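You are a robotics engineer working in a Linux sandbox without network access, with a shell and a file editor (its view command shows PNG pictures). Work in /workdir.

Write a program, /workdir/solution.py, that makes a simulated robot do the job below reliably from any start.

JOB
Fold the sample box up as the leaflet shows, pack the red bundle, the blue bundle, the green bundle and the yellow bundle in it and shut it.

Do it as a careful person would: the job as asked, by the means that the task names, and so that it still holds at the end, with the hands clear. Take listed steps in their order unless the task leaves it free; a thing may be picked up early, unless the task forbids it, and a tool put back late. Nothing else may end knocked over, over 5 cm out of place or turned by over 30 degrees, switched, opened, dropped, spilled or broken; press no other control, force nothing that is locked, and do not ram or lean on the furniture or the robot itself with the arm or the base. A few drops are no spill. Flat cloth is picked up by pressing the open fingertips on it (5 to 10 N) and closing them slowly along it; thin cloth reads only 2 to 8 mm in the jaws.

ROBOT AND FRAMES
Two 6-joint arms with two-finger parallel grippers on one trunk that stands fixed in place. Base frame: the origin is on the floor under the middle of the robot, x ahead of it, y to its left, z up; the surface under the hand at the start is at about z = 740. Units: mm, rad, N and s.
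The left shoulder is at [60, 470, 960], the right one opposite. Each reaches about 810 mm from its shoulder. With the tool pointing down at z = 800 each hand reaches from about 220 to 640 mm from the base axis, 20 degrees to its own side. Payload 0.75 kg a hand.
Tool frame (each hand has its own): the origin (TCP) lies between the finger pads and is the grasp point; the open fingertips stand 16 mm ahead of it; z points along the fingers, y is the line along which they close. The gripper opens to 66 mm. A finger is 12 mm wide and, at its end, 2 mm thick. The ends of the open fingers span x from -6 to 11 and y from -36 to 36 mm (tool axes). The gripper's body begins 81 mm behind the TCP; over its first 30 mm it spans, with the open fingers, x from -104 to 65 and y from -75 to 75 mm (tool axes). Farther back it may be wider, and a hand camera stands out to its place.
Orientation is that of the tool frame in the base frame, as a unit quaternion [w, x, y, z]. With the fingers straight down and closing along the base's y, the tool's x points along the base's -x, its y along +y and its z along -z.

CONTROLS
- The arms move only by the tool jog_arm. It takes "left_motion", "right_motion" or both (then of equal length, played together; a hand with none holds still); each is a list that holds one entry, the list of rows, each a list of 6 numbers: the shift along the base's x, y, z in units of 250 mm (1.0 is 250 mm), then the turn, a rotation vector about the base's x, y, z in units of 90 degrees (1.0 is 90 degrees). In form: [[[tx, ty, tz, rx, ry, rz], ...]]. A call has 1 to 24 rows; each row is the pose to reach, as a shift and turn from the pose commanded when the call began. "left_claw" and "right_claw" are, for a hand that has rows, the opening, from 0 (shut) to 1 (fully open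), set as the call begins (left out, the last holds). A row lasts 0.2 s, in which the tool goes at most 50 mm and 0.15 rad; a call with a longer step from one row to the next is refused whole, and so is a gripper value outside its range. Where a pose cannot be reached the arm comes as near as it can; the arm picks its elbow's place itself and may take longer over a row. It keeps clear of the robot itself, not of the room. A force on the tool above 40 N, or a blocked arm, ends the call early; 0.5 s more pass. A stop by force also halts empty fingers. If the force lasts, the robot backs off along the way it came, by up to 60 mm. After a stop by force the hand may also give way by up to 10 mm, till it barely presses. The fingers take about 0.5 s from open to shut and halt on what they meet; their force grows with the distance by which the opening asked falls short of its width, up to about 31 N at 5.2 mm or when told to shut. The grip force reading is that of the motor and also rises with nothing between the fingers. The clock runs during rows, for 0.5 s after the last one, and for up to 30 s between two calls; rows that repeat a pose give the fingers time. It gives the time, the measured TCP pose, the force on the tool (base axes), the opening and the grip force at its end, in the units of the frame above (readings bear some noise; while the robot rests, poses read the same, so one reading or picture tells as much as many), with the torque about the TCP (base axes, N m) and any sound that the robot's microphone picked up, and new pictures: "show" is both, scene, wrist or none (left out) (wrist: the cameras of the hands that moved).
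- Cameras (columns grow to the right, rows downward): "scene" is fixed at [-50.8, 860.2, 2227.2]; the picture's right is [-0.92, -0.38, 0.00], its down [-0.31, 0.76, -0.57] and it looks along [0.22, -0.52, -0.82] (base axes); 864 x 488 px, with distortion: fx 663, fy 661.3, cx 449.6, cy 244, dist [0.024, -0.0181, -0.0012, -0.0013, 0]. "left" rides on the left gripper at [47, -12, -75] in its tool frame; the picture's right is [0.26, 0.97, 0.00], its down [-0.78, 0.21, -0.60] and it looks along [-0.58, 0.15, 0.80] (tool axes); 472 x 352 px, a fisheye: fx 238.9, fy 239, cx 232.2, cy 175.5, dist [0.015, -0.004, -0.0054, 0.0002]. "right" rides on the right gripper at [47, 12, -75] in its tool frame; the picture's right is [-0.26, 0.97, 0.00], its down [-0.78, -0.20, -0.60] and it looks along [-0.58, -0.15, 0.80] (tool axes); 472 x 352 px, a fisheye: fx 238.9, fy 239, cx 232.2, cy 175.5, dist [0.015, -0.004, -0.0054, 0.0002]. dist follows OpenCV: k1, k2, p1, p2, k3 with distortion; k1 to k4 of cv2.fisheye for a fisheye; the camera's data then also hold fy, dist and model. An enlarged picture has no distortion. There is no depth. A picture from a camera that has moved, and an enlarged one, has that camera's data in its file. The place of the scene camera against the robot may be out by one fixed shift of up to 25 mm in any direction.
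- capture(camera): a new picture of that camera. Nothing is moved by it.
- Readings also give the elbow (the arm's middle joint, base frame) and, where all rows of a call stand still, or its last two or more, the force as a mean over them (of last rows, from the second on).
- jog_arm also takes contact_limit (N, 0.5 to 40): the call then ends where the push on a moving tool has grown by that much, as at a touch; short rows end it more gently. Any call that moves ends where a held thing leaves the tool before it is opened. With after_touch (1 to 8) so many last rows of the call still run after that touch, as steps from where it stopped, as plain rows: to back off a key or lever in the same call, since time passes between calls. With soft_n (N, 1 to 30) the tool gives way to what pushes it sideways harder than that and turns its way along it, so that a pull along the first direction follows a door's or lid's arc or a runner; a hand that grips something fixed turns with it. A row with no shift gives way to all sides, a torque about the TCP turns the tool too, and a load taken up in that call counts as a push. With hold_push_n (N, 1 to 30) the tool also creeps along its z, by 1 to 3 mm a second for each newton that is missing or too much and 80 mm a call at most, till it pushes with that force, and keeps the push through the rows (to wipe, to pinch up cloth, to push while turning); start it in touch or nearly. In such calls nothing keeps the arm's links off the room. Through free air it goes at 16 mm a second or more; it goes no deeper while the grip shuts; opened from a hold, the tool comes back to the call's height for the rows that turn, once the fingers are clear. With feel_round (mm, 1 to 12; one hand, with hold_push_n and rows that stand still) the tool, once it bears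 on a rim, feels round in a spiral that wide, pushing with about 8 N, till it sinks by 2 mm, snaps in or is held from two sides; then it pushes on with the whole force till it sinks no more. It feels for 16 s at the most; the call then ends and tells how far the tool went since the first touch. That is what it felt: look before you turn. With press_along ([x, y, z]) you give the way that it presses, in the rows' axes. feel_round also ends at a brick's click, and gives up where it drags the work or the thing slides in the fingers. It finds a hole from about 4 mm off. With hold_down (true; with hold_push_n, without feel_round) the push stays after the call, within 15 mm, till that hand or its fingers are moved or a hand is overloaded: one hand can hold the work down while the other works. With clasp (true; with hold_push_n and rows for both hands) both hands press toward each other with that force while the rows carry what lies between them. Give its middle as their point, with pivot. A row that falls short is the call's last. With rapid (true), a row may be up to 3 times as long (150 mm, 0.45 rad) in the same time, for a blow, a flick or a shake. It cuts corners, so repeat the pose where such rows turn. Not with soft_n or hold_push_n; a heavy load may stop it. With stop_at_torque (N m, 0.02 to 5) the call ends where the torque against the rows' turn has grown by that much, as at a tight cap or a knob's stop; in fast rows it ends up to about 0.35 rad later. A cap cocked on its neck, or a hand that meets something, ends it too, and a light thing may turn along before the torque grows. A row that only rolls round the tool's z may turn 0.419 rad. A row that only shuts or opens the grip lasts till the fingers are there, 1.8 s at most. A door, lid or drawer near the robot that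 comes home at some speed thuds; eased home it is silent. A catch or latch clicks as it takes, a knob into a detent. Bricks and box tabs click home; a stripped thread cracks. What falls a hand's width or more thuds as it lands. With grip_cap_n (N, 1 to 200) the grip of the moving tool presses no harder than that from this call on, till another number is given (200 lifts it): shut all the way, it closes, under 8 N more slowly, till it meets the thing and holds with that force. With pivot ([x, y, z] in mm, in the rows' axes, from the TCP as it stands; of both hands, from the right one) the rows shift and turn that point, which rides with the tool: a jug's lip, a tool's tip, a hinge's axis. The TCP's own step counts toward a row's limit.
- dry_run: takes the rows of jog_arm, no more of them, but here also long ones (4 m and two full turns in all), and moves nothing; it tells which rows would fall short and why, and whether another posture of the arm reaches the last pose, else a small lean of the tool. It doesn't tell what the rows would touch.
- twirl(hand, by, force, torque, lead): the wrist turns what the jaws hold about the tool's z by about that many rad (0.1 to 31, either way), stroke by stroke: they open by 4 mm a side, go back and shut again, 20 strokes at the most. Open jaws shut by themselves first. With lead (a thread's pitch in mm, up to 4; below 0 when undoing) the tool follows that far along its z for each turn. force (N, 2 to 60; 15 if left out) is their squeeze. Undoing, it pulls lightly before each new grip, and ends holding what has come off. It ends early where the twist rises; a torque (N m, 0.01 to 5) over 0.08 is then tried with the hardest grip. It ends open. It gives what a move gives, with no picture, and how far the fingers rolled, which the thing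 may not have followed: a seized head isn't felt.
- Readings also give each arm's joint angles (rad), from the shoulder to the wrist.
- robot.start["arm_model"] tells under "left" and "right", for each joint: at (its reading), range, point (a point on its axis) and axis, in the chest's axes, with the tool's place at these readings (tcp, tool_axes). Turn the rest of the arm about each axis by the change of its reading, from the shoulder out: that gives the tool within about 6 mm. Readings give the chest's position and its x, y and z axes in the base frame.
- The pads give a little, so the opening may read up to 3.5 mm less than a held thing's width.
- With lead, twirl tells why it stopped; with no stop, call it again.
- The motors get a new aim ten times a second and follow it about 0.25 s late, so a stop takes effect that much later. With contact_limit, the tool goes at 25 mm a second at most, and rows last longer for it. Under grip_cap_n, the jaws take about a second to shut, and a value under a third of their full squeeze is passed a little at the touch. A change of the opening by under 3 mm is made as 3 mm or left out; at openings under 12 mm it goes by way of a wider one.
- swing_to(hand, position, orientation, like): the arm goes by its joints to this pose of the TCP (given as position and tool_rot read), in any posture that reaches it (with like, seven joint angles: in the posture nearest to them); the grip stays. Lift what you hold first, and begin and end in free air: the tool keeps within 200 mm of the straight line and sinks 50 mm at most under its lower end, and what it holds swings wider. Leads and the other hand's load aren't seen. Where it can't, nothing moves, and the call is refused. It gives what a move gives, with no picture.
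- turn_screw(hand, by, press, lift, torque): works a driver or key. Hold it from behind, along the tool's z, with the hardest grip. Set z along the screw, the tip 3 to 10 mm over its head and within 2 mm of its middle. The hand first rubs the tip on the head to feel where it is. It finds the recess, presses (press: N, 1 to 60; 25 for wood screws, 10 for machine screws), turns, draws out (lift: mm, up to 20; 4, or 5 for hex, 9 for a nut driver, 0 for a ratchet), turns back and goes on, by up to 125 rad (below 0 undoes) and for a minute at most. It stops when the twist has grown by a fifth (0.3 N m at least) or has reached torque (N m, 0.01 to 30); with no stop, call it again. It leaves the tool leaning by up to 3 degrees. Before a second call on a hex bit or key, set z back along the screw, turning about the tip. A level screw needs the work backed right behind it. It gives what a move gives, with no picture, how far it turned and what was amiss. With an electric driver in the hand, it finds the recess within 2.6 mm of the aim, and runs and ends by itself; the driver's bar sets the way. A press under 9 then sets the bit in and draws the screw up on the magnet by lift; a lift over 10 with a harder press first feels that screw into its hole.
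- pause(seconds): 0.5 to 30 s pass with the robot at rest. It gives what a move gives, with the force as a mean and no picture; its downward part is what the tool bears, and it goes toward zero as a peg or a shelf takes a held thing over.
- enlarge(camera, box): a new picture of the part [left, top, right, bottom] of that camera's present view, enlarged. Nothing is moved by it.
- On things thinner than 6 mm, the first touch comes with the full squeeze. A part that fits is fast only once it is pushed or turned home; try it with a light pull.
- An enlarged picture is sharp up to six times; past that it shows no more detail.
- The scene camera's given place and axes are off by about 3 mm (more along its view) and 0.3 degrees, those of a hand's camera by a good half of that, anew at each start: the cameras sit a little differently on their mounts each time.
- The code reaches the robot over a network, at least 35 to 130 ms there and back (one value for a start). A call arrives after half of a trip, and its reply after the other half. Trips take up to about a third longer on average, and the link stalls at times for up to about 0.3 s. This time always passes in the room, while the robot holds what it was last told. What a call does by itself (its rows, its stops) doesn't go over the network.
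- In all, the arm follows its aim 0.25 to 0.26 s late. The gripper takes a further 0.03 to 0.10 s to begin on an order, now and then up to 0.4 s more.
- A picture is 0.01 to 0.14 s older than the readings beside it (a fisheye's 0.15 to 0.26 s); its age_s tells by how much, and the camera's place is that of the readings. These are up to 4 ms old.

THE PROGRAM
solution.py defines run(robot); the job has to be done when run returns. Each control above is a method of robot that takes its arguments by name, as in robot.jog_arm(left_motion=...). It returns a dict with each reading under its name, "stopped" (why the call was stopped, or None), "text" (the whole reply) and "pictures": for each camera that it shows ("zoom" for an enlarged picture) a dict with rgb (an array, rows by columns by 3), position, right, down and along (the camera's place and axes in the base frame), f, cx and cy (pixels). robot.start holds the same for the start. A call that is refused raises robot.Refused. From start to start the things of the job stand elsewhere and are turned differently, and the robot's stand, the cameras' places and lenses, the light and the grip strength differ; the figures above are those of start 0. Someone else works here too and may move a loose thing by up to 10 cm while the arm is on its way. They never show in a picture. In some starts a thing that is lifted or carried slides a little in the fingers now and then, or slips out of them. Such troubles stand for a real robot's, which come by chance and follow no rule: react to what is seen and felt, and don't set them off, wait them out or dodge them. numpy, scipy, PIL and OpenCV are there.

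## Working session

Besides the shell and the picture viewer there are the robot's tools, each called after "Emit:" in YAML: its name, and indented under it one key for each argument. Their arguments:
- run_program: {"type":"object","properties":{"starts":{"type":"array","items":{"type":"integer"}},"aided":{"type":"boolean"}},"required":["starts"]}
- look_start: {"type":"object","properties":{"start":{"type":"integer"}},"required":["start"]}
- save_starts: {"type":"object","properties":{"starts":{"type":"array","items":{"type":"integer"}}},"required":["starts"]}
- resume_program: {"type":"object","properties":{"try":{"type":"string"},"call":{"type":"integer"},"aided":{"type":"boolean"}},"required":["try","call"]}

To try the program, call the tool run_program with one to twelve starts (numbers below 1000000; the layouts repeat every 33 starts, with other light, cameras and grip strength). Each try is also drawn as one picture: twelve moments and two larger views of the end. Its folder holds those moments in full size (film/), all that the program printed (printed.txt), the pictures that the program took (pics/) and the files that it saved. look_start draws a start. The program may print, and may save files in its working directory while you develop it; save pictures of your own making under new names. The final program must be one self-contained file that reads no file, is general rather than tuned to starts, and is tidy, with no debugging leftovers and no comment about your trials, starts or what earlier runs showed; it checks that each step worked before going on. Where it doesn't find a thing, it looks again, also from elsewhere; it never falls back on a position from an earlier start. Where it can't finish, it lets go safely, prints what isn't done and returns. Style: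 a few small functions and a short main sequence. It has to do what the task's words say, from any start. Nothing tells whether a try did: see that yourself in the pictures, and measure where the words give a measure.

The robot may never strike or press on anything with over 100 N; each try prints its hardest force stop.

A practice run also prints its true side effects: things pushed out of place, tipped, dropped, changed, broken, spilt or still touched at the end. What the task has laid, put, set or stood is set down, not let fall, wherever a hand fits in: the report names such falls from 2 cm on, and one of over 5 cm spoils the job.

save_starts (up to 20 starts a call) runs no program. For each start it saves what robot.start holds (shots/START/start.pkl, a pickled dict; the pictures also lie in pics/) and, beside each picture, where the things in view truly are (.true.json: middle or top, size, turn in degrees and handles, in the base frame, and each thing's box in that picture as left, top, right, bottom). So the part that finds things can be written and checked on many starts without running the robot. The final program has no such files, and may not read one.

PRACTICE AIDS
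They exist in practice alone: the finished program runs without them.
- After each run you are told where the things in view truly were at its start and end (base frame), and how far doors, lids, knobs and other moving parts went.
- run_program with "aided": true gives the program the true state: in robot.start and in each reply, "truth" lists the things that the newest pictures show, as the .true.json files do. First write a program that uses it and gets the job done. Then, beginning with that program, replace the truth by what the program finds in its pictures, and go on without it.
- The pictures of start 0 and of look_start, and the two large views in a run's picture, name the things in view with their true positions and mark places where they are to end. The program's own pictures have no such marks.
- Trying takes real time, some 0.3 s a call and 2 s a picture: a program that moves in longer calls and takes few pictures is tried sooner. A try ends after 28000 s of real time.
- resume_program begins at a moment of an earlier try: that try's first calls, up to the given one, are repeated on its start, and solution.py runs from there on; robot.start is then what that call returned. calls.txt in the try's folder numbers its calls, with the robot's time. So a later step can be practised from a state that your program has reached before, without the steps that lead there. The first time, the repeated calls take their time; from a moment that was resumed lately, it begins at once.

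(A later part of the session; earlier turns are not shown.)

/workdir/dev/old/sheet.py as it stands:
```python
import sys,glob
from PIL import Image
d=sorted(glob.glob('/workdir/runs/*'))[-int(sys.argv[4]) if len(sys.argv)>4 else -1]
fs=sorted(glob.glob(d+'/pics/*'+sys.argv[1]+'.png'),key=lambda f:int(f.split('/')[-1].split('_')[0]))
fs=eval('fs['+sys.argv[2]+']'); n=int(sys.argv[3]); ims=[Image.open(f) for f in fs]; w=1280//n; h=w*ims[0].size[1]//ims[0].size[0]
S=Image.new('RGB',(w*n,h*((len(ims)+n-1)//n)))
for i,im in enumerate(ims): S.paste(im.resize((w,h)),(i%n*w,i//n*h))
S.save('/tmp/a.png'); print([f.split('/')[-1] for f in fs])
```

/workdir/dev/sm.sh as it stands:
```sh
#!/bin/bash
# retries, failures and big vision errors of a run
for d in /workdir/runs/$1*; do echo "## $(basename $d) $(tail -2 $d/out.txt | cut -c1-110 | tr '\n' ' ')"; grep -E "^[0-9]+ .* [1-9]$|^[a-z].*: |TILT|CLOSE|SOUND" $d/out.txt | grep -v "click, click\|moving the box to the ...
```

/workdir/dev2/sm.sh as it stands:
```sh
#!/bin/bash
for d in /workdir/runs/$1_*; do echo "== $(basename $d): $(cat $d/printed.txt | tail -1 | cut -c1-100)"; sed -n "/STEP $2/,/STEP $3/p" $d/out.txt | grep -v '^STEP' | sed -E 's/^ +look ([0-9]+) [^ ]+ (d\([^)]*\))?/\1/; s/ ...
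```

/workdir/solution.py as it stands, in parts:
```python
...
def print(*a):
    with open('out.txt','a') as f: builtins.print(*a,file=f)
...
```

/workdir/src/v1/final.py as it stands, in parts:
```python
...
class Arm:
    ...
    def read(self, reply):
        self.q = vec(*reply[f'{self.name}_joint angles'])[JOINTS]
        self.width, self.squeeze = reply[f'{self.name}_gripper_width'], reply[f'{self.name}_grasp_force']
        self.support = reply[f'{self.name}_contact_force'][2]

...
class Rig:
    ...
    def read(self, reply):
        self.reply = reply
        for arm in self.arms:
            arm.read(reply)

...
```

Emit:
run_program:
  starts: [1026,1084,1027,1051]
  aided: true

```text
start 1026: the program ran to its end; ended at 1227 s after 540 calls; force stops 1, the hardest at 40 N; side effects: none; picture: runs/078_start1026/film.png
truly, at the start (base frame, mm): sample box middle [429.0, 21.0, 741.0], turned 152.0 degrees; bundle middle [671.0, 269.0, 752.0], turned 128.0 degrees; sample box inside top [428.0, 20.0, 743.0], turned 152.0 degrees; bundle middle [373.0, 360.0, 752.0], turned -175.0 degrees; bundle middle [454.0, -415.0, 752.0], turned -143.0 degrees; bundle middle [526.0, -295.0, 752.0], turned -34.0 degrees; sample box right side middle [322.0, 77.0, 741.0], turned to 0.0 degrees (shut 90.0, open 0.0); sample box right front ear middle [376.0, 181.0, 741.0], turned to -0.0 degrees (shut 90.0, open 0.0); sample box front wall middle [483.0, 124.0, 741.0], turned to -0.0 degrees (shut 90.0, open 0.0); sample box right back ear middle [268.0, -26.0, 741.0], turned to 0.0 degrees (shut 90.0, open 0.0); sample box lid middle [324.0, -180.0, 741.0], turned to 0.0 degrees (shut 90.0, open 0.0); sample box wall top middle [496.0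, 149.0, 741.0], turned to -0.0 degrees (shut 90.0, open 0.0); sample box back wall middle [375.0, -82.0, 741.0], turned to -0.0 degrees (shut 90.0, open 0.0); sample box inner wall middle [508.0, 173.0, 741.0], turned to 0.0 degrees (shut 90.0, open 0.0); sample box right lid wing middle [224.0, -132.0, 741.0], turned to 0.0 degrees (shut 90.0, open 0.0); sample box left lid wing middle [421.0, -235.0, 741.0], turned to 0.0 degrees (shut 90.0, open 0.0)
truly, at the end (base frame, mm): sample box wall top middle [393.0, 100.0, 791.0], turned to 88.2 degrees (shut 90.0, open 0.0); sample box lid flap middle [393.0, 92.0, 770.0], turned to 87.2 degrees (shut 90.0, open 0.0); sample box front wall middle [393.0, 104.0, 766.0], turned to 89.4 degrees (shut 90.0, open 0.0); sample box inner wall middle [393.0, 97.0, 767.0], turned to 91.0 degrees (shut 90.0, open 0.0); sample box back wall middle [390.0, -81.0, 766.0], turned to 87.6 degrees (shut 90.0, open 0.0); sample box lid middle [392.0, 5.0, 790.0], turned to 92.4 degrees (shut 90.0, open 0.0); sample box right side middle [295.0, 14.0, 766.0], turned to 89.9 degrees (shut 90.0, open 0.0); sample box left side middle [487.0, 10.0, 766.0], turned to 91.5 degrees (shut 90.0, open 0.0); leaflet middle [738.0, -66.0, 873.0], turned -100.0 degrees
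truly, parts that move: sample box right side turns from 90 (shut) to 0 (open) degrees: 0 at the start, 0 to 154.6 on the way, 89.9 at the end; sample box right front ear turns from 90 (shut) to 0 (open) degrees: -0 at the start, -58 to 151.4 on the way, 89.6 at the end; sample box front wall turns from 90 (shut) to 0 (open) degrees: -0 at the start, -0.1 to 90.5 on the way, 89.4 at the end; sample box right back ear turns from 90 (shut) to 0 (open) degrees: 0 at the start, -58 to 164 on the way, 91.3 at the end; sample box lid turns from 90 (shut) to 0 (open) degrees: 0 at the start, -1.1 to 92.4 on the way, 92.4 at the end; sample box wall top turns from 90 (shut) to 0 (open) degrees: -0 at the start, -0.1 to 97.7 on the way, 88.2 at the end; sample box back wall turns from 90 (shut) to 0 (open) degrees: -0 at the start, -0 to 90.6 on the way, 87.6 at the end; sample box inner wall turns from 90 (shut) to 0 (open) degrees: 0 at the start, 0 to 110 on the way, 91 at the end
ok 540

start 1084: the program ran to its end; ended at 1080 s after 484 calls; force stops 0; side effects: none; picture: runs/078_start1084/film.png
truly, at the start (base frame, mm): sample box middle [409.0, -71.0, 741.0], turned 31.0 degrees; bundle middle [633.0, 291.0, 752.0], turned 128.0 degrees; sample box inside top [408.0, -69.0, 743.0], turned 31.0 degrees; bundle middle [427.0, 497.0, 752.0], turned 52.0 degrees; bundle middle [392.0, -345.0, 752.0], turned -71.0 degrees; bundle middle [620.0, -361.0, 752.0], turned -169.0 degrees; sample box lid middle [293.0, 125.0, 741.0], turned to -0.0 degrees (shut 90.0, open 0.0); sample box back wall middle [350.0, 29.0, 741.0], turned to -0.0 degrees (shut 90.0, open 0.0); sample box right lid wing middle [387.0, 184.0, 741.0], turned to 0.0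 degrees (shut 90.0, open 0.0); sample box right back ear middle [454.0, 91.0, 741.0], turned to 0.0 degrees (shut 90.0, open 0.0); sample box left side middle [305.0, -133.0, 741.0], turned to 0.0 degrees (shut 90.0, open 0.0); sample box left lid wing middle [196.0, 71.0, 741.0], turned to 0.0 degrees (shut 90.0, open 0.0); sample box lid flap middle [239.0, 216.0, 741.0], turned to 0.0 degrees (shut 90.0, open 0.0); sample box left front ear middle [365.0, -234.0, 741.0], turned to -0.0 degrees (shut 90.0, open 0.0); sample box left back ear middle [246.0, -33.0, 741.0], turned to 0.0 degrees (shut 90.0, open 0.0); sample box front wall middle [468.0, -171.0, 741.0], turned to -0.0 degrees (shut 90.0, open 0.0)
truly, at the end (base frame, mm): sample box middle [387.0, -16.0, 741.0], turned 0.0 degrees; sample box wall top middle [387.0, -105.0, 791.0], turned to 88.1 degrees (shut 90.0, open 0.0); sample box back wall middle [386.0, 77.0, 766.0], turned to 87.5 degrees (shut 90.0, open 0.0); sample box lid flap middle [387.0, -96.0, 770.0], turned to 87.0 degrees (shut 90.0, open 0.0); sample box front wall middle [387.0, -108.0, 766.0], turned to 89.4 degrees (shut 90.0, open 0.0); sample box inner wall middle [387.0, -101.0, 767.0], turned to 91.1 degrees (shut 90.0, open 0.0); sample box lid middle [387.0, -9.0, 790.0], turned to 92.7 degrees (shut 90.0, open 0.0); sample box left side middle [290.0, -16.0, 766.0], turned to 90.0 degrees (shut 90.0, open 0.0); sample box right side middle [483.0, -16.0, 766.0], turned to 90.0 degrees (shut 90.0, open 0.0); leaflet middle [782.0, 13.0, 873.0], turned -92.0 degrees
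truly, parts that move: sample box lid turns from 90 (shut) to 0 (open) degrees: -0 at the start, -1.2 to 92.7 on the way, 92.7 at the end; sample box back wall turns from 90 (shut) to 0 (open) degrees: -0 at the start, -0 to 90.5 on the way, 87.5 at the end; sample box right lid wing turns from 90 (shut) to 0 (open) degrees: 0 at the start, 0 to 169.3 on the way, 98.4 at the end; sample box right back ear turns from 90 (shut) to 0 (open) degrees: 0 at the start, -76.1 to 158.9 on the way, 89.4 at the end; sample box left side turns from 90 (shut) to 0 (open) degrees: 0 at the start, 0 to 157.5 on the way, 90 at the end; sample box left lid wing turns from 90 (shut) to 0 (open) degrees: 0 at the start, 0 to 165.9 on the way, 96.5 at the end; sample box lid flap turns from 90 (shut) to 0 (open) degrees: 0 at the start, 0 to 113.3 on the way, 87 at the end; sample box left front ear turns from 90 (shut) to 0 (open) degrees: -0 at the start, -67.5 to 151 on the way, 89.6 at the end
ok 484

start 1027: the program ran to its end; ended at 1110 s after 482 calls; force stops 0; side effects: none; picture: runs/078_start1027/film.png
truly, at the start (base frame, mm): sample box middle [410.0, 162.0, 741.0], turned 156.0 degrees; bundle middle [595.0, 420.0, 752.0], turned -121.0 degrees; sample box inside top [409.0, 160.0, 743.0], turned 156.0 degrees; bundle middle [295.0, 424.0, 752.0], turned -57.0 degrees; bundle middle [361.0, -431.0, 752.0], turned 127.0 degrees; bundle middle [642.0, -205.0, 752.0], turned -9.0 degrees; sample box lid middle [318.0, -46.0, 741.0], turned to 0.0 degrees (shut 90.0, open 0.0); sample box left lid wing middle [418.0, -94.0, 741.0], turned to 0.0 degrees (shut 90.0, open 0.0); sample box lid flap middle [275.0, -144.0, 741.0], turned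 to 0.0 degrees (shut 90.0, open 0.0); sample box back wall middle [363.0, 55.0, 741.0], turned to -0.0 degrees (shut 90.0, open 0.0); sample box right lid wing middle [215.0, -4.0, 741.0], turned to 0.0 degrees (shut 90.0, open 0.0); sample box left back ear middle [474.0, 7.0, 741.0], turned to 0.0 degrees (shut 90.0, open 0.0); sample box right side middle [299.0, 210.0, 741.0], turned to 0.0 degrees (shut 90.0, open 0.0); sample box right front ear middle [347.0, 318.0, 741.0], turned to -0.0 degrees (shut 90.0, open 0.0); sample box front wall middle [457.0, 268.0, 741.0], turned to -0.0 degrees (shut 90.0, open 0.0); sample box wall top middle [468.0, 293.0, 741.0], turned to -0.0 degrees (shut 90.0, open 0.0)
truly, at the end (base frame, mm): sample box wall top middle [399.0, 103.0, 791.0], turned to 88.0 degrees (shut 90.0, open 0.0); sample box lid flap middle [399.0, 95.0, 770.0], turned to 87.1 degrees (shut 90.0, open 0.0); sample box front wall middle [399.0, 106.0, 766.0], turned to 89.4 degrees (shut 90.0, open 0.0); sample box inner wall middle [399.0, 99.0, 767.0], turned to 91.2 degrees (shut 90.0, open 0.0); sample box back wall middle [397.0, -78.0, 766.0], turned to 87.5 degrees (shut 90.0, open 0.0); sample box lid middle [398.0, 8.0, 790.0], turned to 92.5 degrees (shut 90.0, open 0.0); sample box right lid wing middle [307.0, 12.0, 771.0], turned to 93.1 degrees (shut 90.0, open 0.0); sample box right side middle [302.0, 16.0, 766.0], turned to 89.7 degrees (shut 90.0, open 0.0); sample box left side middle [495.0, 13.0, 766.0], turned to 89.9 degrees (shut 90.0, open 0.0); leaflet middle [744.0, 71.0, 873.0], turned -94.0 degrees
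truly, parts that move: sample box lid turns from 90 (shut) to 0 (open) degrees: 0 at the start, -1.9 to 92.5 on the way, 92.5 at the end; sample box left lid wing turns from 90 (shut) to 0 (open) degrees: 0 at the start, 0 to 172 on the way, 98.3 at the end; sample box lid flap turns from 90 (shut) to 0 (open) degrees: 0 at the start, 0 to 117.8 on the way, 87.1 at the end; sample box back wall turns from 90 (shut) to 0 (open) degrees: -0 at the start, -0 to 90.6 on the way, 87.5 at the end; sample box right lid wing turns from 90 (shut) to 0 (open) degrees: 0 at the start, 0 to 160.4 on the way, 93.1 at the end; sample box left back ear turns from 90 (shut) to 0 (open) degrees: 0 at the start, -76.9 to 161.7 on the way, 89.4 at the end; sample box right side turns from 90 (shut) to 0 (open) degrees: 0 at the start, 0 to 152.6 on the way, 89.7 at the end; sample box right front ear turns from 90 (shut) to 0 (open) degrees: -0 at the start, -50.8 to 151.8 on the way, 89.6 at the end
ok 482

start 1051: the program ran to its end; ended at 1102 s after 501 calls; force stops 0; side effects: none; picture: runs/078_start1051/film.png
truly, at the start (base frame, mm): sample box middle [409.0, -71.0, 741.0], turned 31.0 degrees; bundle middle [633.0, 291.0, 752.0], turned 128.0 degrees; sample box inside top [408.0, -69.0, 743.0], turned 31.0 degrees; bundle middle [427.0, 497.0, 752.0], turned 52.0 degrees; bundle middle [392.0, -345.0, 752.0], turned -71.0 degrees; bundle middle [620.0, -361.0, 752.0], turned -169.0 degrees; sample box left side middle [305.0, -133.0, 741.0], turned to 0.0 degrees (shut 90.0, open 0.0); sample box lid middle [293.0, 125.0, 741.0], turned to -0.0 degrees (shut 90.0, open 0.0); sample box left lid wing middle [196.0, 71.0, 741.0], turned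 to 0.0 degrees (shut 90.0, open 0.0); sample box back wall middle [350.0, 29.0, 741.0], turned to -0.0 degrees (shut 90.0, open 0.0); sample box left front ear middle [365.0, -234.0, 741.0], turned to -0.0 degrees (shut 90.0, open 0.0); sample box left back ear middle [246.0, -33.0, 741.0], turned to 0.0 degrees (shut 90.0, open 0.0); sample box lid flap middle [239.0, 216.0, 741.0], turned to 0.0 degrees (shut 90.0, open 0.0); sample box front wall middle [468.0, -171.0, 741.0], turned to -0.0 degrees (shut 90.0, open 0.0); sample box right lid wing middle [387.0, 184.0, 741.0], turned to 0.0 degrees (shut 90.0, open 0.0); sample box wall top middle [483.0, -195.0, 741.0], turned to -0.0 degrees (shut 90.0, open 0.0)
truly, at the end (base frame, mm): sample box wall top middle [386.0, -104.0, 791.0], turned to 88.0 degrees (shut 90.0, open 0.0); sample box lid flap middle [386.0, -96.0, 770.0], turned to 87.4 degrees (shut 90.0, open 0.0); sample box front wall middle [386.0, -107.0, 766.0], turned to 89.4 degrees (shut 90.0, open 0.0); sample box back wall middle [385.0, 77.0, 766.0], turned to 87.7 degrees (shut 90.0, open 0.0); sample box inner wall middle [386.0, -100.0, 767.0], turned to 91.1 degrees (shut 90.0, open 0.0); sample box lid middle [386.0, -9.0, 790.0], turned to 92.3 degrees (shut 90.0, open 0.0); sample box left lid wing middle [295.0, -12.0, 771.0], turned to 94.2 degrees (shut 90.0, open 0.0); sample box right side middle [482.0, -15.0, 766.0], turned to 90.0 degrees (shut 90.0, open 0.0); sample box left side middle [289.0, -16.0, 766.0], turned to 90.3 degrees (shut 90.0, open 0.0); leaflet middle [782.0, 13.0, 873.0], turned -92.0 degrees
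truly, parts that move: sample box left side turns from 90 (shut) to 0 (open) degrees: 0 at the start, 0 to 152.5 on the way, 90.3 at the end; sample box lid turns from 90 (shut) to 0 (open) degrees: -0 at the start, -1.1 to 92.3 on the way, 92.3 at the end; sample box left lid wing turns from 90 (shut) to 0 (open) degrees: 0 at the start, 0 to 162.4 on the way, 94.2 at the end; sample box back wall turns from 90 (shut) to 0 (open) degrees: -0 at the start, -0 to 90.5 on the way, 87.7 at the end; sample box left front ear turns from 90 (shut) to 0 (open) degrees: -0 at the start, -50.5 to 151.1 on the way, 89.6 at the end; sample box left back ear turns from 90 (shut) to 0 (open) degrees: 0 at the start, -50.5 to 164.6 on the way, 92.7 at the end; sample box lid flap turns from 90 (shut) to 0 (open) degrees: 0 at the start, 0 to 110.2 on the way, 87.4 at the end; sample box front wall turns from 90 (shut) to 0 (open) degrees: -0 at the start, -0.1 to 90.5 on the way, 89.4 at the end
ok 501
```

```bash
cd /workdir; dev2/sm.sh 078 roll zzz | cut -c1-1500; cat dev/sheet.py; grep -h CLOSE runs/078_*/out.txt | head
```

```text
== 078_start1026: ok 540
270 fw=50/49 iw=20/18|fold the front wall: test of the restart|288 fw=52/51|306 fw=87/90 wt=55/70 iw=35/108|   SOUND 310 ['click, click']|324|332|test of the jam|340|358|366|379 bw=39|401 bw=39 farW=100/99|424 bw=40 lid=-8/-1 nearW=97/96|444 bw=41 lid=-9/-0 flap=68/65|452 lid=-9/-1|471 lid=-8/-1|485 lid=-8/-1|498 lid=-8/-1|513 lid=-8/-1|540 bw=85/88 lid=89/92 flap=62/87|
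== 078_start1027: ok 482
230 fw=47/48 iw=22/19|fold the front wall: test of the restart|248 fw=52/51|256|274 fw=90/90|   SOUND 279 ['click, click']|292|300|test of the jam|313 bw=39|335 bw=40 lid=-7/-1 farW=101/100|359 bw=40 lid=-8/-1 nearW=93/93|379 bw=41 lid=-9/-0 flap=63/60|387 lid=-9/-1|401 lid=-9/-1|414 lid=-10/-1|429 lid=-9/-1|455 bw=35/27 lid=-12/-2|482 bw=84/88 lid=97/92 flap=63/87|
== 078_start1051: ok 501
230 fw=48/48 iw=20/18|fold the front wall: test of the restart|248 fw=51/51|266 fw=90/90|   SOUND 271 ['click, click']|284|292|test of the jam|300|318|326|339 bw=38|361 bw=38 farW=99/99|385 bw=39 nearW=95/94|405 bw=40 lid=-7/-0 flap=64/63|413|431|446|460|474|501 bw=87/88 lid=88/92 flap=60/87|
== 078_start1084: ok 484
244 fw=48/48 iw=20/18|fold the front wall: test of the restart|262 fw=51/51|280 fw=89/90|   SOUND 284 ['click, click']|298|306|test of the jam|319 bw=37|341 bw=37 farW=99/99|365 bw=38 nearW=97/97|386 bw=38 flap=66/65|394|412|427|442|457|484 bw=86/88 lid=88/93|
import sys,glob,os,re
from PIL import Image, ImageDraw
runs=sorted(glob.glob(f'runs/{sys.argv[1]}_*'))
for part,chunk in enumerate([runs[i:i+4] for i in range(0,len(runs),4)]):
    sheet=Image.new('RGB',(472*4,352*len(chunk)))
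    for r,d in enumerate(chunk):
        nums=sorted({int(os.path.basename(p)[:3]) for p in glob.glob(d+'/pics/*_left.png')} & {int(os.path.basename(p)[:3]) for p in glob.glob(d+'/pics/*_right.png')})
        picks=[(nums[-3],'left'),(nums[-3],'right'),(nums[-1],'left'),(nums[-2],'right')]
        for c,(n,s) in enumerate(picks):
            im=Image.open(f'{d}/pics/{n:03d}_{s}.png').convert('RGB')
            ImageDraw.Draw(im).text((5,5),f'{d[5:]} {n} {s}',fill='yellow')
            sheet.paste(im,(472*c,352*r))
    sheet.save(f'/tmp/sheet{part}.png')
```

```bash
cd /workdir/src; cat [1-6]_*.py > final.py; cp final.py ../solution.py; python3 -m py_compile final.py; python3 -m pyflakes final.py 2>&1 | head; python3 - <<'Q'
import ast,re
s=open('final.py').read(); t=ast.parse(s)
names=[n.name for n in ast.walk(t) if isinstance(n,(ast.FunctionDef,ast.ClassDef))]+[x.id for n in t.body if isinstance(n,ast.Assign) for tt in n.targets for x in ast.walk(tt) if isinstance(x,ast.Name)]
print([n for n in names if len(re.findall(r'\b'+n+r'\b',s))<2])
print(max(map(len,s.splitlines())), len(s.splitlines()))
print(sorted(((n.end_lineno-n.lineno+1,n.name) for n in ast.walk(t) if isinstance(n,ast.FunctionDef)),reverse=True)[:10])
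Q
grep -n -i -E "truth|debug|test|pickle|open\(" final.py; mkdir -p v3; cp [1-6]_*.py final.py v3/
```

```text
python3.13: No module named pyflakes
['run']
110 1662
[(37, 'tuck_flap'), (34, 'fold_ear'), (32, 'push_round'), (30, 'blank_panels'), (27, 'contours'), (25, 'swing_lid'), (25, 'crimp'), (24, 'hover'), (24, 'fold_on_lid'), (23, 'lock_front')]
232:        """The shift and the shortest turn that lead to another place."""
```

Emit:
run_program:
  starts: [1031,1032,1033,1034,1035,1036,1037,1038,1039,1040,1041,1117]

```text
start 1031: the program ran to its end; ended at 1069 s after 486 calls; force stops 1, the hardest at 40 N; side effects: none; picture: runs/079_start1031/film.png
truly, at the start (base frame, mm): sample box middle [354.0, 4.0, 741.0], turned -180.0 degrees; bundle middle [542.0, 299.0, 752.0], turned -88.0 degrees; sample box inside top [354.0, 2.0, 743.0], turned -180.0 degrees; bundle middle [383.0, 293.0, 752.0], turned 22.0 degrees; bundle middle [337.0, -398.0, 752.0], turned 170.0 degrees; bundle middle [403.0, -533.0, 752.0], turned -92.0 degrees; sample box front wall middle [354.0, 120.0, 741.0], turned to -0.0 degrees (shut 90.0, open 0.0); sample box wall top middle [353.0, 148.0, 741.0], turned to -0.0 degrees (shut 90.0, open 0.0); sample box inner wall middle [353.0, 175.0, 741.0], turned to 0.0 degrees (shut 90.0, open 0.0); sample box right front ear middle [232.0, 120.0, 741.0], turned to -0.0 degrees (shut 90.0, open 0.0); sample box left front ear middle [475.0, 122.0, 741.0], turned to -0.0 degrees (shut 90.0, open 0.0); sample box right side middle [233.0, 3.0, 741.0], turned to 0.0 degrees (shut 90.0, open 0.0); sample box left side middle [475.0, 4.0, 741.0], turned to 0.0 degrees (shut 90.0, open 0.0); sample box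 lid middle [356.0, -224.0, 741.0], turned to 0.0 degrees (shut 90.0, open 0.0); sample box back wall middle [355.0, -113.0, 741.0], turned to -0.0 degrees (shut 90.0, open 0.0); sample box left lid wing middle [467.0, -226.0, 741.0], turned to 0.0 degrees (shut 90.0, open 0.0)
truly, at the end (base frame, mm): sample box wall top middle [383.0, 109.0, 791.0], turned to 89.1 degrees (shut 90.0, open 0.0); sample box lid flap middle [383.0, 101.0, 770.0], turned to 87.2 degrees (shut 90.0, open 0.0); sample box front wall middle [383.0, 113.0, 766.0], turned to 89.4 degrees (shut 90.0, open 0.0); sample box inner wall middle [383.0, 105.0, 767.0], turned to 90.1 degrees (shut 90.0, open 0.0); sample box back wall middle [385.0, -72.0, 766.0], turned to 87.6 degrees (shut 90.0, open 0.0); sample box lid middle [384.0, 14.0, 790.0], turned to 92.4 degrees (shut 90.0, open 0.0); sample box right lid wing middle [294.0, 16.0, 771.0], turned to 96.0 degrees (shut 90.0, open 0.0); sample box right side middle [287.0, 19.0, 766.0], turned to 89.9 degrees (shut 90.0, open 0.0); sample box left side middle [480.0, 22.0, 766.0], turned to 90.6 degrees (shut 90.0, open 0.0); leaflet middle [752.0, -25.0, 873.0], turned -106.0 degrees
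truly, parts that move: sample box front wall turns from 90 (shut) to 0 (open) degrees: -0 at the start, -0.1 to 90.5 on the way, 89.4 at the end; sample box wall top turns from 90 (shut) to 0 (open) degrees: -0 at the start, -0 to 97.7 on the way, 89.1 at the end; sample box inner wall turns from 90 (shut) to 0 (open) degrees: 0 at the start, 0 to 109.6 on the way, 90.1 at the end; sample box right front ear turns from 90 (shut) to 0 (open) degrees: -0 at the start, -47.9 to 150.1 on the way, 89.6 at the end; sample box left front ear turns from 90 (shut) to 0 (open) degrees: -0 at the start, -74.7 to 152.5 on the way, 89.6 at the end; sample box right side turns from 90 (shut) to 0 (open) degrees: 0 at the start, 0 to 151.7 on the way, 89.9 at the end; sample box left side turns from 90 (shut) to 0 (open) degrees: 0 at the start, 0 to 159.8 on the way, 90.6 at the end; sample box lid turns from 90 (shut) to 0 (open) degrees: 0 at the start, -1.1 to 92.4 on the way, 92.4 at the end
Trouble in trying to start the creases: stopped in row 3 (left hand): the force on the tool passed its limit at 40 N (the readings are from after the stop); the commanded pose is now the measured one
Trouble in trying to start the creases: stopped in row 4 (right hand): the held thing left the tool; the commanded pose is now the measured one
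The box is folded, packed and shut.

start 1032: the program ran to its end; ended at 1038 s after 466 calls; force stops 1, the hardest at 40 N; side effects: none; picture: runs/079_start1032/film.png
truly, at the start (base frame, mm): sample box middle [435.0, -5.0, 741.0], turned -179.0 degrees; bundle middle [577.0, 309.0, 752.0], turned 61.0 degrees; sample box inside top [435.0, -7.0, 743.0], turned -179.0 degrees; bundle middle [459.0, 319.0, 752.0], turned 5.0 degrees; bundle middle [333.0, -398.0, 752.0], turned -120.0 degrees; bundle middle [497.0, -442.0, 752.0], turned -145.0 degrees; sample box right lid wing middle [329.0, -238.0, 741.0], turned to 0.0 degrees (shut 90.0, open 0.0); sample box lid middle [440.0, -232.0, 741.0], turned to 0.0 degrees (shut 90.0, open 0.0); sample box right back ear middle [317.0, -123.0, 741.0], turned to 0.0 degrees (shut 90.0, open 0.0); sample box back wall middle [438.0, -121.0, 741.0], turned to -0.0 degrees (shut 90.0, open 0.0); sample box lid flap middle [443.0, -339.0, 741.0], turned to 0.0 degrees (shut 90.0, open 0.0); sample box right front ear middle [311.0, 110.0, 741.0], turned to -0.0 degrees (shut 90.0, open 0.0); sample box left lid wing middle [551.0, -233.0, 741.0], turned to 0.0 degrees (shut 90.0, open 0.0); sample box front wall middle [432.0, 111.0, 741.0], turned to -0.0 degrees (shut 90.0, open 0.0); sample box right side middle [314.0, -8.0, 741.0], turned to 0.0 degrees (shut 90.0, open 0.0); sample box wall top middle [431.0, 139.0, 741.0], turned to -0.0 degrees (shut 90.0, open 0.0)
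truly, at the end (base frame, mm): sample box middle [393.0, 14.0, 741.0], turned -180.0 degrees; sample box wall top middle [393.0, 102.0, 791.0], turned to 88.7 degrees (shut 90.0, open 0.0); sample box lid flap middle [393.0, 94.0, 770.0], turned to 87.1 degrees (shut 90.0, open 0.0); sample box front wall middle [393.0, 106.0, 766.0], turned to 89.4 degrees (shut 90.0, open 0.0); sample box back wall middle [393.0, -79.0, 766.0], turned to 87.5 degrees (shut 90.0, open 0.0); sample box inner wall middle [393.0, 99.0, 767.0], turned to 90.4 degrees (shut 90.0, open 0.0); sample box lid middle [393.0, 7.0, 790.0], turned to 92.5 degrees (shut 90.0, open 0.0); sample box right side middle [296.0, 14.0, 766.0], turned to 89.6 degrees (shut 90.0, open 0.0); sample box left side middle [489.0, 14.0, 766.0], turned to 89.7 degrees (shut 90.0, open 0.0); leaflet middle [799.0, -29.0, 873.0], turned -89.0 degrees
truly, parts that move: sample box right lid wing turns from 90 (shut) to 0 (open) degrees: 0 at the start, 0 to 162.9 on the way, 94.5 at the end; sample box lid turns from 90 (shut) to 0 (open) degrees: 0 at the start, -1.1 to 92.5 on the way, 92.5 at the end; sample box right back ear turns from 90 (shut) to 0 (open) degrees: 0 at the start, -45.8 to 165.7 on the way, 90.5 at the end; sample box back wall turns from 90 (shut) to 0 (open) degrees: -0 at the start, -0 to 90.5 on the way, 87.5 at the end; sample box lid flap turns from 90 (shut) to 0 (open) degrees: 0 at the start, 0 to 114.5 on the way, 87.1 at the end; sample box right front ear turns from 90 (shut) to 0 (open) degrees: -0 at the start, -45.8 to 152.4 on the way, 89.6 at the end; sample box left lid wing turns from 90 (shut) to 0 (open) degrees: 0 at the start, 0 to 169.8 on the way, 98.6 at the end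; sample box front wall turns from 90 (shut) to 0 (open) degrees: -0 at the start, -0.1 to 90.5 on the way, 89.4 at the end
Trouble in trying to click the tabs home: stopped in row 3 (left hand): the force on the tool passed its limit at 40 N (the readings are from after the stop); the commanded pose is now the measured one
The box is folded, packed and shut.

start 1033: the program ran to its end; ended at 1041 s after 469 calls; force stops 0; side effects: none; picture: runs/079_start1033/film.png
truly, at the start (base frame, mm): sample box middle [443.0, 116.0, 741.0], turned -179.0 degrees; bundle middle [328.0, 359.0, 752.0], turned 4.0 degrees; sample box inside top [443.0, 114.0, 743.0], turned -179.0 degrees; bundle middle [439.0, 422.0, 752.0], turned 55.0 degrees; bundle middle [312.0, -268.0, 752.0], turned -19.0 degrees; bundle middle [539.0, -316.0, 752.0], turned 130.0 degrees; sample box inner wall middle [439.0, 288.0, 741.0], turned to 0.0 degrees (shut 90.0, open 0.0); sample box right lid wing middle [338.0, -117.0, 741.0], turned to 0.0 degrees (shut 90.0, open 0.0); sample box wall top middle [440.0, 260.0, 741.0], turned to -0.0 degrees (shut 90.0, open 0.0); sample box front wall middle [441.0, 232.0, 741.0], turned to -0.0 degrees (shut 90.0, open 0.0); sample box right front ear middle [320.0, 231.0, 741.0], turned to -0.0 degrees (shut 90.0, open 0.0); sample box lid middle [449.0, -111.0, 741.0], turned to 0.0 degrees (shut 90.0, open 0.0); sample box right back ear middle [325.0, -3.0, 741.0], turned to 0.0 degrees (shut 90.0, open 0.0); sample box lid flap middle [452.0, -218.0, 741.0], turned to 0.0 degrees (shut 90.0, open 0.0); sample box left front ear middle [562.0, 236.0, 741.0], turned to -0.0 degrees (shut 90.0, open 0.0); sample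 box back wall middle [446.0, 0.0, 741.0], turned to -0.0 degrees (shut 90.0, open 0.0)
truly, at the end (base frame, mm): sample box wall top middle [396.0, 103.0, 791.0], turned to 88.7 degrees (shut 90.0, open 0.0); sample box lid flap middle [396.0, 95.0, 774.0], turned to 88.3 degrees (shut 90.0, open 0.0); sample box front wall middle [396.0, 107.0, 766.0], turned to 89.4 degrees (shut 90.0, open 0.0); sample box back wall middle [397.0, -78.0, 766.0], turned to 87.5 degrees (shut 90.0, open 0.0); sample box inner wall middle [396.0, 100.0, 767.0], turned to 90.5 degrees (shut 90.0, open 0.0); sample box lid middle [396.0, 8.0, 793.0], turned to 91.2 degrees (shut 90.0, open 0.0); sample box right lid wing middle [307.0, 11.0, 774.0], turned to 98.0 degrees (shut 90.0, open 0.0); sample box right side middle [300.0, 15.0, 766.0], turned to 90.0 degrees (shut 90.0, open 0.0); sample box left side middle [493.0, 15.0, 766.0], turned to 90.0 degrees (shut 90.0, open 0.0); leaflet middle [757.0, -3.0, 873.0], turned -87.0 degrees
truly, parts that move: sample box inner wall turns from 90 (shut) to 0 (open) degrees: 0 at the start, 0 to 109.7 on the way, 90.5 at the end; sample box right lid wing turns from 90 (shut) to 0 (open) degrees: 0 at the start, 0 to 168.4 on the way, 98 at the end; sample box wall top turns from 90 (shut) to 0 (open) degrees: -0 at the start, -0.2 to 97.3 on the way, 88.7 at the end; sample box front wall turns from 90 (shut) to 0 (open) degrees: -0 at the start, -0.1 to 90.5 on the way, 89.4 at the end; sample box right front ear turns from 90 (shut) to 0 (open) degrees: -0 at the start, -54.2 to 150.4 on the way, 89.6 at the end; sample box lid turns from 90 (shut) to 0 (open) degrees: 0 at the start, -1.1 to 91.2 on the way, 91.2 at the end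; sample box right back ear turns from 90 (shut) to 0 (open) degrees: 0 at the start, -54.1 to 163.4 on the way, 91.1 at the end; sample box lid flap turns from 90 (shut) to 0 (open) degrees: 0 at the start, 0 to 123.1 on the way, 88.3 at the end
The box is folded, packed and shut.

start 1034: the program ran to its end; ended at 983 s after 444 calls; force stops 0; side effects: none; picture: runs/079_start1034/film.png
truly, at the start (base frame, mm): sample box middle [404.0, 6.0, 741.0], turned 158.0 degrees; bundle middle [324.0, 365.0, 752.0], turned 112.0 degrees; sample box inside top [403.0, 5.0, 743.0], turned 158.0 degrees; bundle middle [581.0, 294.0, 752.0], turned 105.0 degrees; bundle middle [396.0, -512.0, 752.0], turned -48.0 degrees; bundle middle [589.0, -443.0, 752.0], turned -176.0 degrees; sample box right front ear middle [336.0, 161.0, 741.0], turned to -0.0 degrees (shut 90.0, open 0.0); sample box right side middle [292.0, 52.0, 741.0], turned to 0.0 degrees (shut 90.0, open 0.0); sample box front wall middle [448.0, 114.0, 741.0], turned to -0.0 degrees (shut 90.0, open 0.0); sample box wall top middle [458.0, 140.0, 741.0], turned to -0.0 degrees (shut 90.0, open 0.0); sample box inner wall middle [469.0, 165.0, 741.0], turned to 0.0 degrees (shut 90.0, open 0.0); sample box lid middle [318.0, -204.0, 741.0], turned to 0.0 degrees (shut 90.0, open 0.0); sample box right back ear middle [248.0, -55.0, 741.0], turned to 0.0 degrees (shut 90.0, open 0.0); sample box right lid wing middle [214.0, -165.0, 741.0], turned to 0.0 degrees (shut 90.0, open 0.0); sample box back wall middle [360.0, -101.0, 741.0], turned to -0.0 degrees (shut 90.0, open 0.0); sample box lid flap middle [278.0, -303.0, 741.0], turned to 0.0 degrees (shut 90.0, open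 0.0)
truly, at the end (base frame, mm): sample box wall top middle [396.0, 101.0, 791.0], turned to 89.1 degrees (shut 90.0, open 0.0); sample box lid flap middle [395.0, 92.0, 769.0], turned to 87.0 degrees (shut 90.0, open 0.0); sample box front wall middle [396.0, 104.0, 766.0], turned to 89.4 degrees (shut 90.0, open 0.0); sample box inner wall middle [396.0, 97.0, 767.0], turned to 90.1 degrees (shut 90.0, open 0.0); sample box back wall middle [394.0, -81.0, 766.0], turned to 87.6 degrees (shut 90.0, open 0.0); sample box lid middle [395.0, 5.0, 790.0], turned to 92.7 degrees (shut 90.0, open 0.0); sample box right side middle [298.0, 13.0, 766.0], turned to 90.0 degrees (shut 90.0, open 0.0); sample box left side middle [491.0, 11.0, 766.0], turned to 90.0 degrees (shut 90.0, open 0.0); leaflet middle [749.0, -48.0, 873.0], turned -80.0 degrees
truly, parts that move: sample box right front ear turns from 90 (shut) to 0 (open) degrees: -0 at the start, -52.3 to 155 on the way, 89.6 at the end; sample box right side turns from 90 (shut) to 0 (open) degrees: 0 at the start, 0 to 152.9 on the way, 90 at the end; sample box front wall turns from 90 (shut) to 0 (open) degrees: -0 at the start, -0.1 to 90.5 on the way, 89.4 at the end; sample box wall top turns from 90 (shut) to 0 (open) degrees: -0 at the start, -0.2 to 97.8 on the way, 89.1 at the end; sample box inner wall turns from 90 (shut) to 0 (open) degrees: 0 at the start, 0 to 109.8 on the way, 90.1 at the end; sample box lid turns from 90 (shut) to 0 (open) degrees: 0 at the start, -1.1 to 92.7 on the way, 92.7 at the end; sample box right back ear turns from 90 (shut) to 0 (open) degrees: 0 at the start, -52.2 to 163.4 on the way, 91.1 at the end; sample box right lid wing turns from 90 (shut) to 0 (open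) degrees: 0 at the start, 0 to 162.4 on the way, 94.3 at the end
The box is folded, packed and shut.

start 1035: the program ran to its end; ended at 1076 s after 478 calls; force stops 0; side effects: none; picture: runs/079_start1035/film.png
truly, at the start (base frame, mm): sample box middle [389.0, 82.0, 741.0], turned 149.0 degrees; bundle middle [499.0, 467.0, 752.0], turned -89.0 degrees; sample box inside top [388.0, 80.0, 743.0], turned 149.0 degrees; bundle middle [366.0, 373.0, 752.0], turned 28.0 degrees; bundle middle [635.0, -416.0, 752.0], turned 157.0 degrees; bundle middle [418.0, -364.0, 752.0], turned -75.0 degrees; sample box lid middle [272.0, -113.0, 741.0], turned to -0.0 degrees (shut 90.0, open 0.0); sample box left lid wing middle [366.0, -173.0, 741.0], turned to 0.0 degrees (shut 90.0, open 0.0); sample box back wall middle [329.0, -18.0, 741.0], turned to -0.0 degrees (shut 90.0, open 0.0); sample box left back ear middle [433.0, -80.0, 741.0], turned to 0.0 degrees (shut 90.0, open 0.0); sample box right front ear middle [346.0, 245.0, 741.0], turned to -0.0 degrees (shut 90.0, open 0.0); sample box front wall middle [449.0, 182.0, 741.0], turned to -0.0 degrees (shut 90.0, open 0.0); sample box lid flap middle [217.0, -204.0, 741.0], turned to 0.0 degrees (shut 90.0, open 0.0); sample box wall top middle [463.0, 205.0, 741.0], turned to -0.0 degrees (shut 90.0, open 0.0); sample box right side middle [285.0, 144.0, 741.0], turned to 0.0 degrees (shut 90.0, open 0.0); sample box inner wall middle [477.0, 229.0, 741.0], turned to -0.0 degrees (shut 90.0, open 0.0)
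truly, at the end (base frame, mm): sample box wall top middle [390.0, 99.0, 791.0], turned to 88.6 degrees (shut 90.0, open 0.0); sample box back wall middle [387.0, -82.0, 766.0], turned to 87.6 degrees (shut 90.0, open 0.0); sample box front wall middle [390.0, 103.0, 766.0], turned to 89.4 degrees (shut 90.0, open 0.0); sample box lid flap middle [390.0, 91.0, 768.0], turned to 86.6 degrees (shut 90.0, open 0.0); sample box inner wall middle [390.0, 96.0, 767.0], turned to 90.6 degrees (shut 90.0, open 0.0); sample box lid middle [389.0, 4.0, 789.0], turned to 93.1 degrees (shut 90.0, open 0.0); sample box right lid wing middle [299.0, 9.0, 770.0], turned to 95.8 degrees (shut 90.0, open 0.0); sample box right side middle [292.0, 13.0, 766.0], turned to 90.0 degrees (shut 90.0, open 0.0); sample box left side middle [485.0, 9.0, 766.0], turned to 90.0 degrees (shut 90.0, open 0.0); leaflet middle [743.0, 6.0, 873.0], turned -97.0 degrees
truly, parts that move: sample box lid turns from 90 (shut) to 0 (open) degrees: -0 at the start, -1.1 to 93.1 on the way, 93.1 at the end; sample box left lid wing turns from 90 (shut) to 0 (open) degrees: 0 at the start, 0 to 165.1 on the way, 95.4 at the end; sample box back wall turns from 90 (shut) to 0 (open) degrees: -0 at the start, -0 to 90.5 on the way, 87.6 at the end; sample box left back ear turns from 90 (shut) to 0 (open) degrees: 0 at the start, -73.5 to 159.5 on the way, 90.2 at the end; sample box right front ear turns from 90 (shut) to 0 (open) degrees: -0 at the start, -59.3 to 149.8 on the way, 89.6 at the end; sample box front wall turns from 90 (shut) to 0 (open) degrees: -0 at the start, -0.1 to 90.5 on the way, 89.4 at the end; sample box lid flap turns from 90 (shut) to 0 (open) degrees: 0 at the start, 0 to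 110.6 on the way, 86.6 at the end; sample box wall top turns from 90 (shut) to 0 (open) degrees: -0 at the start, -0.2 to 97.3 on the way, 88.6 at the end
The box is folded, packed and shut.

start 1036: the program ran to its end; ended at 1087 s after 489 calls; force stops 1, the hardest at 46 N; side effects: none; picture: runs/079_start1036/film.png
truly, at the start (base frame, mm): sample box middle [407.0, 94.0, 741.0], turned -174.0 degrees; bundle middle [498.0, 373.0, 752.0], turned -1.0 degrees; sample box inside top [407.0, 92.0, 743.0], turned -174.0 degrees; bundle middle [550.0, 304.0, 752.0], turned 4.0 degrees; bundle middle [420.0, -371.0, 752.0], turned -102.0 degrees; bundle middle [515.0, -348.0, 752.0], turned 180.0 degrees; sample box right side middle [286.0, 81.0, 741.0], turned to 0.0 degrees (shut 90.0, open 0.0); sample box right front ear middle [274.0, 198.0, 741.0], turned to -0.0 degrees (shut 90.0, open 0.0); sample box front wall middle [394.0, 210.0, 741.0], turned to -0.0 degrees (shut 90.0, open 0.0); sample box wall top middle [392.0, 237.0, 741.0], turned to -0.0 degrees (shut 90.0, open 0.0); sample box inner wall middle [389.0, 265.0, 741.0], turned to 0.0 degrees (shut 90.0, open 0.0); sample box right back ear middle [298.0, -34.0, 741.0], turned to 0.0 degrees (shut 90.0, open 0.0); sample box back wall middle [419.0, -22.0, 741.0], turned to -0.0 degrees (shut 90.0, open 0.0); sample box right lid wing middle [320.0, -147.0, 741.0], turned to 0.0 degrees (shut 90.0, open 0.0); sample box left side middle [527.0, 107.0, 741.0], turned to 0.0 degrees (shut 90.0, open 0.0); sample box left front ear middle [515.0, 223.0, 741.0], turned to -0.0 degrees (shut 90.0, open 0.0)
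truly, at the end (base frame, mm): sample box wall top middle [391.0, 106.0, 791.0], turned to 87.6 degrees (shut 90.0, open 0.0); sample box lid flap middle [391.0, 98.0, 770.0], turned to 87.2 degrees (shut 90.0, open 0.0); sample box front wall middle [391.0, 109.0, 766.0], turned to 89.4 degrees (shut 90.0, open 0.0); sample box inner wall middle [391.0, 102.0, 767.0], turned to 91.5 degrees (shut 90.0, open 0.0); sample box back wall middle [390.0, -75.0, 766.0], turned to 87.5 degrees (shut 90.0, open 0.0); sample box lid middle [391.0, 10.0, 791.0], turned to 92.4 degrees (shut 90.0, open 0.0); sample box right side middle [294.0, 18.0, 766.0], turned to 89.9 degrees (shut 90.0, open 0.0); sample box left side middle [487.0, 17.0, 766.0], turned to 90.2 degrees (shut 90.0, open 0.0); leaflet middle [742.0, 24.0, 873.0], turned -82.0 degrees
truly, parts that move: sample box right side turns from 90 (shut) to 0 (open) degrees: 0 at the start, 0 to 149.2 on the way, 89.9 at the end; sample box right front ear turns from 90 (shut) to 0 (open) degrees: -0 at the start, -38.1 to 151.7 on the way, 89.6 at the end; sample box front wall turns from 90 (shut) to 0 (open) degrees: -0 at the start, -0.1 to 90.5 on the way, 89.4 at the end; sample box wall top turns from 90 (shut) to 0 (open) degrees: -0 at the start, -0.4 to 97.2 on the way, 87.6 at the end; sample box inner wall turns from 90 (shut) to 0 (open) degrees: 0 at the start, 0 to 109.3 on the way, 91.5 at the end; sample box right back ear turns from 90 (shut) to 0 (open) degrees: 0 at the start, -38.1 to 163 on the way, 91 at the end; sample box back wall turns from 90 (shut) to 0 (open) degrees: -0 at the start, -0.1 to 90.5 on the way, 87.5 at the end; sample box right lid wing turns from 90 (shut) to 0 (open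) degrees: 0 at the start, 0 to 163.3 on the way, 94.8 at the end
Trouble in trying to start the creases: stopped in row 3 (right hand): the force on the tool passed its limit at 46 N (the readings are from after the stop); the commanded pose is now the measured one
The box is folded, packed and shut.

start 1037: the program ran to its end; ended at 1038 s after 453 calls; force stops 0; side effects: none; picture: runs/079_start1037/film.png
truly, at the start (base frame, mm): sample box middle [383.0, 61.0, 741.0], turned -175.0 degrees; bundle middle [320.0, 413.0, 752.0], turned -22.0 degrees; sample box inside top [383.0, 59.0, 743.0], turned -175.0 degrees; bundle middle [494.0, 353.0, 752.0], turned -29.0 degrees; bundle middle [419.0, -389.0, 752.0], turned 90.0 degrees; bundle middle [630.0, -380.0, 752.0], turned -29.0 degrees; sample box wall top middle [371.0, 205.0, 741.0], turned to -0.0 degrees (shut 90.0, open 0.0); sample box inner wall middle [368.0, 232.0, 741.0], turned to 0.0 degrees (shut 90.0, open 0.0); sample box front wall middle [373.0, 177.0, 741.0], turned to -0.0 degrees (shut 90.0, open 0.0); sample box right front ear middle [252.0, 168.0, 741.0], turned to -0.0 degrees (shut 90.0, open 0.0); sample box left front ear middle [493.0, 188.0, 741.0], turned to -0.0 degrees (shut 90.0, open 0.0); sample box right lid wing middle [292.0, -178.0, 741.0], turned to 0.0 degrees (shut 90.0, open 0.0); sample box right side middle [262.0, 51.0, 741.0], turned to 0.0 degrees (shut 90.0, open 0.0); sample box lid middle [402.0, -165.0, 741.0], turned to 0.0 degrees (shut 90.0, open 0.0); sample box right back ear middle [272.0, -65.0, 741.0], turned to 0.0 degrees (shut 90.0, open 0.0); sample box left side middle [504.0, 71.0, 741.0], turned to 0.0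 degrees (shut 90.0, open 0.0)
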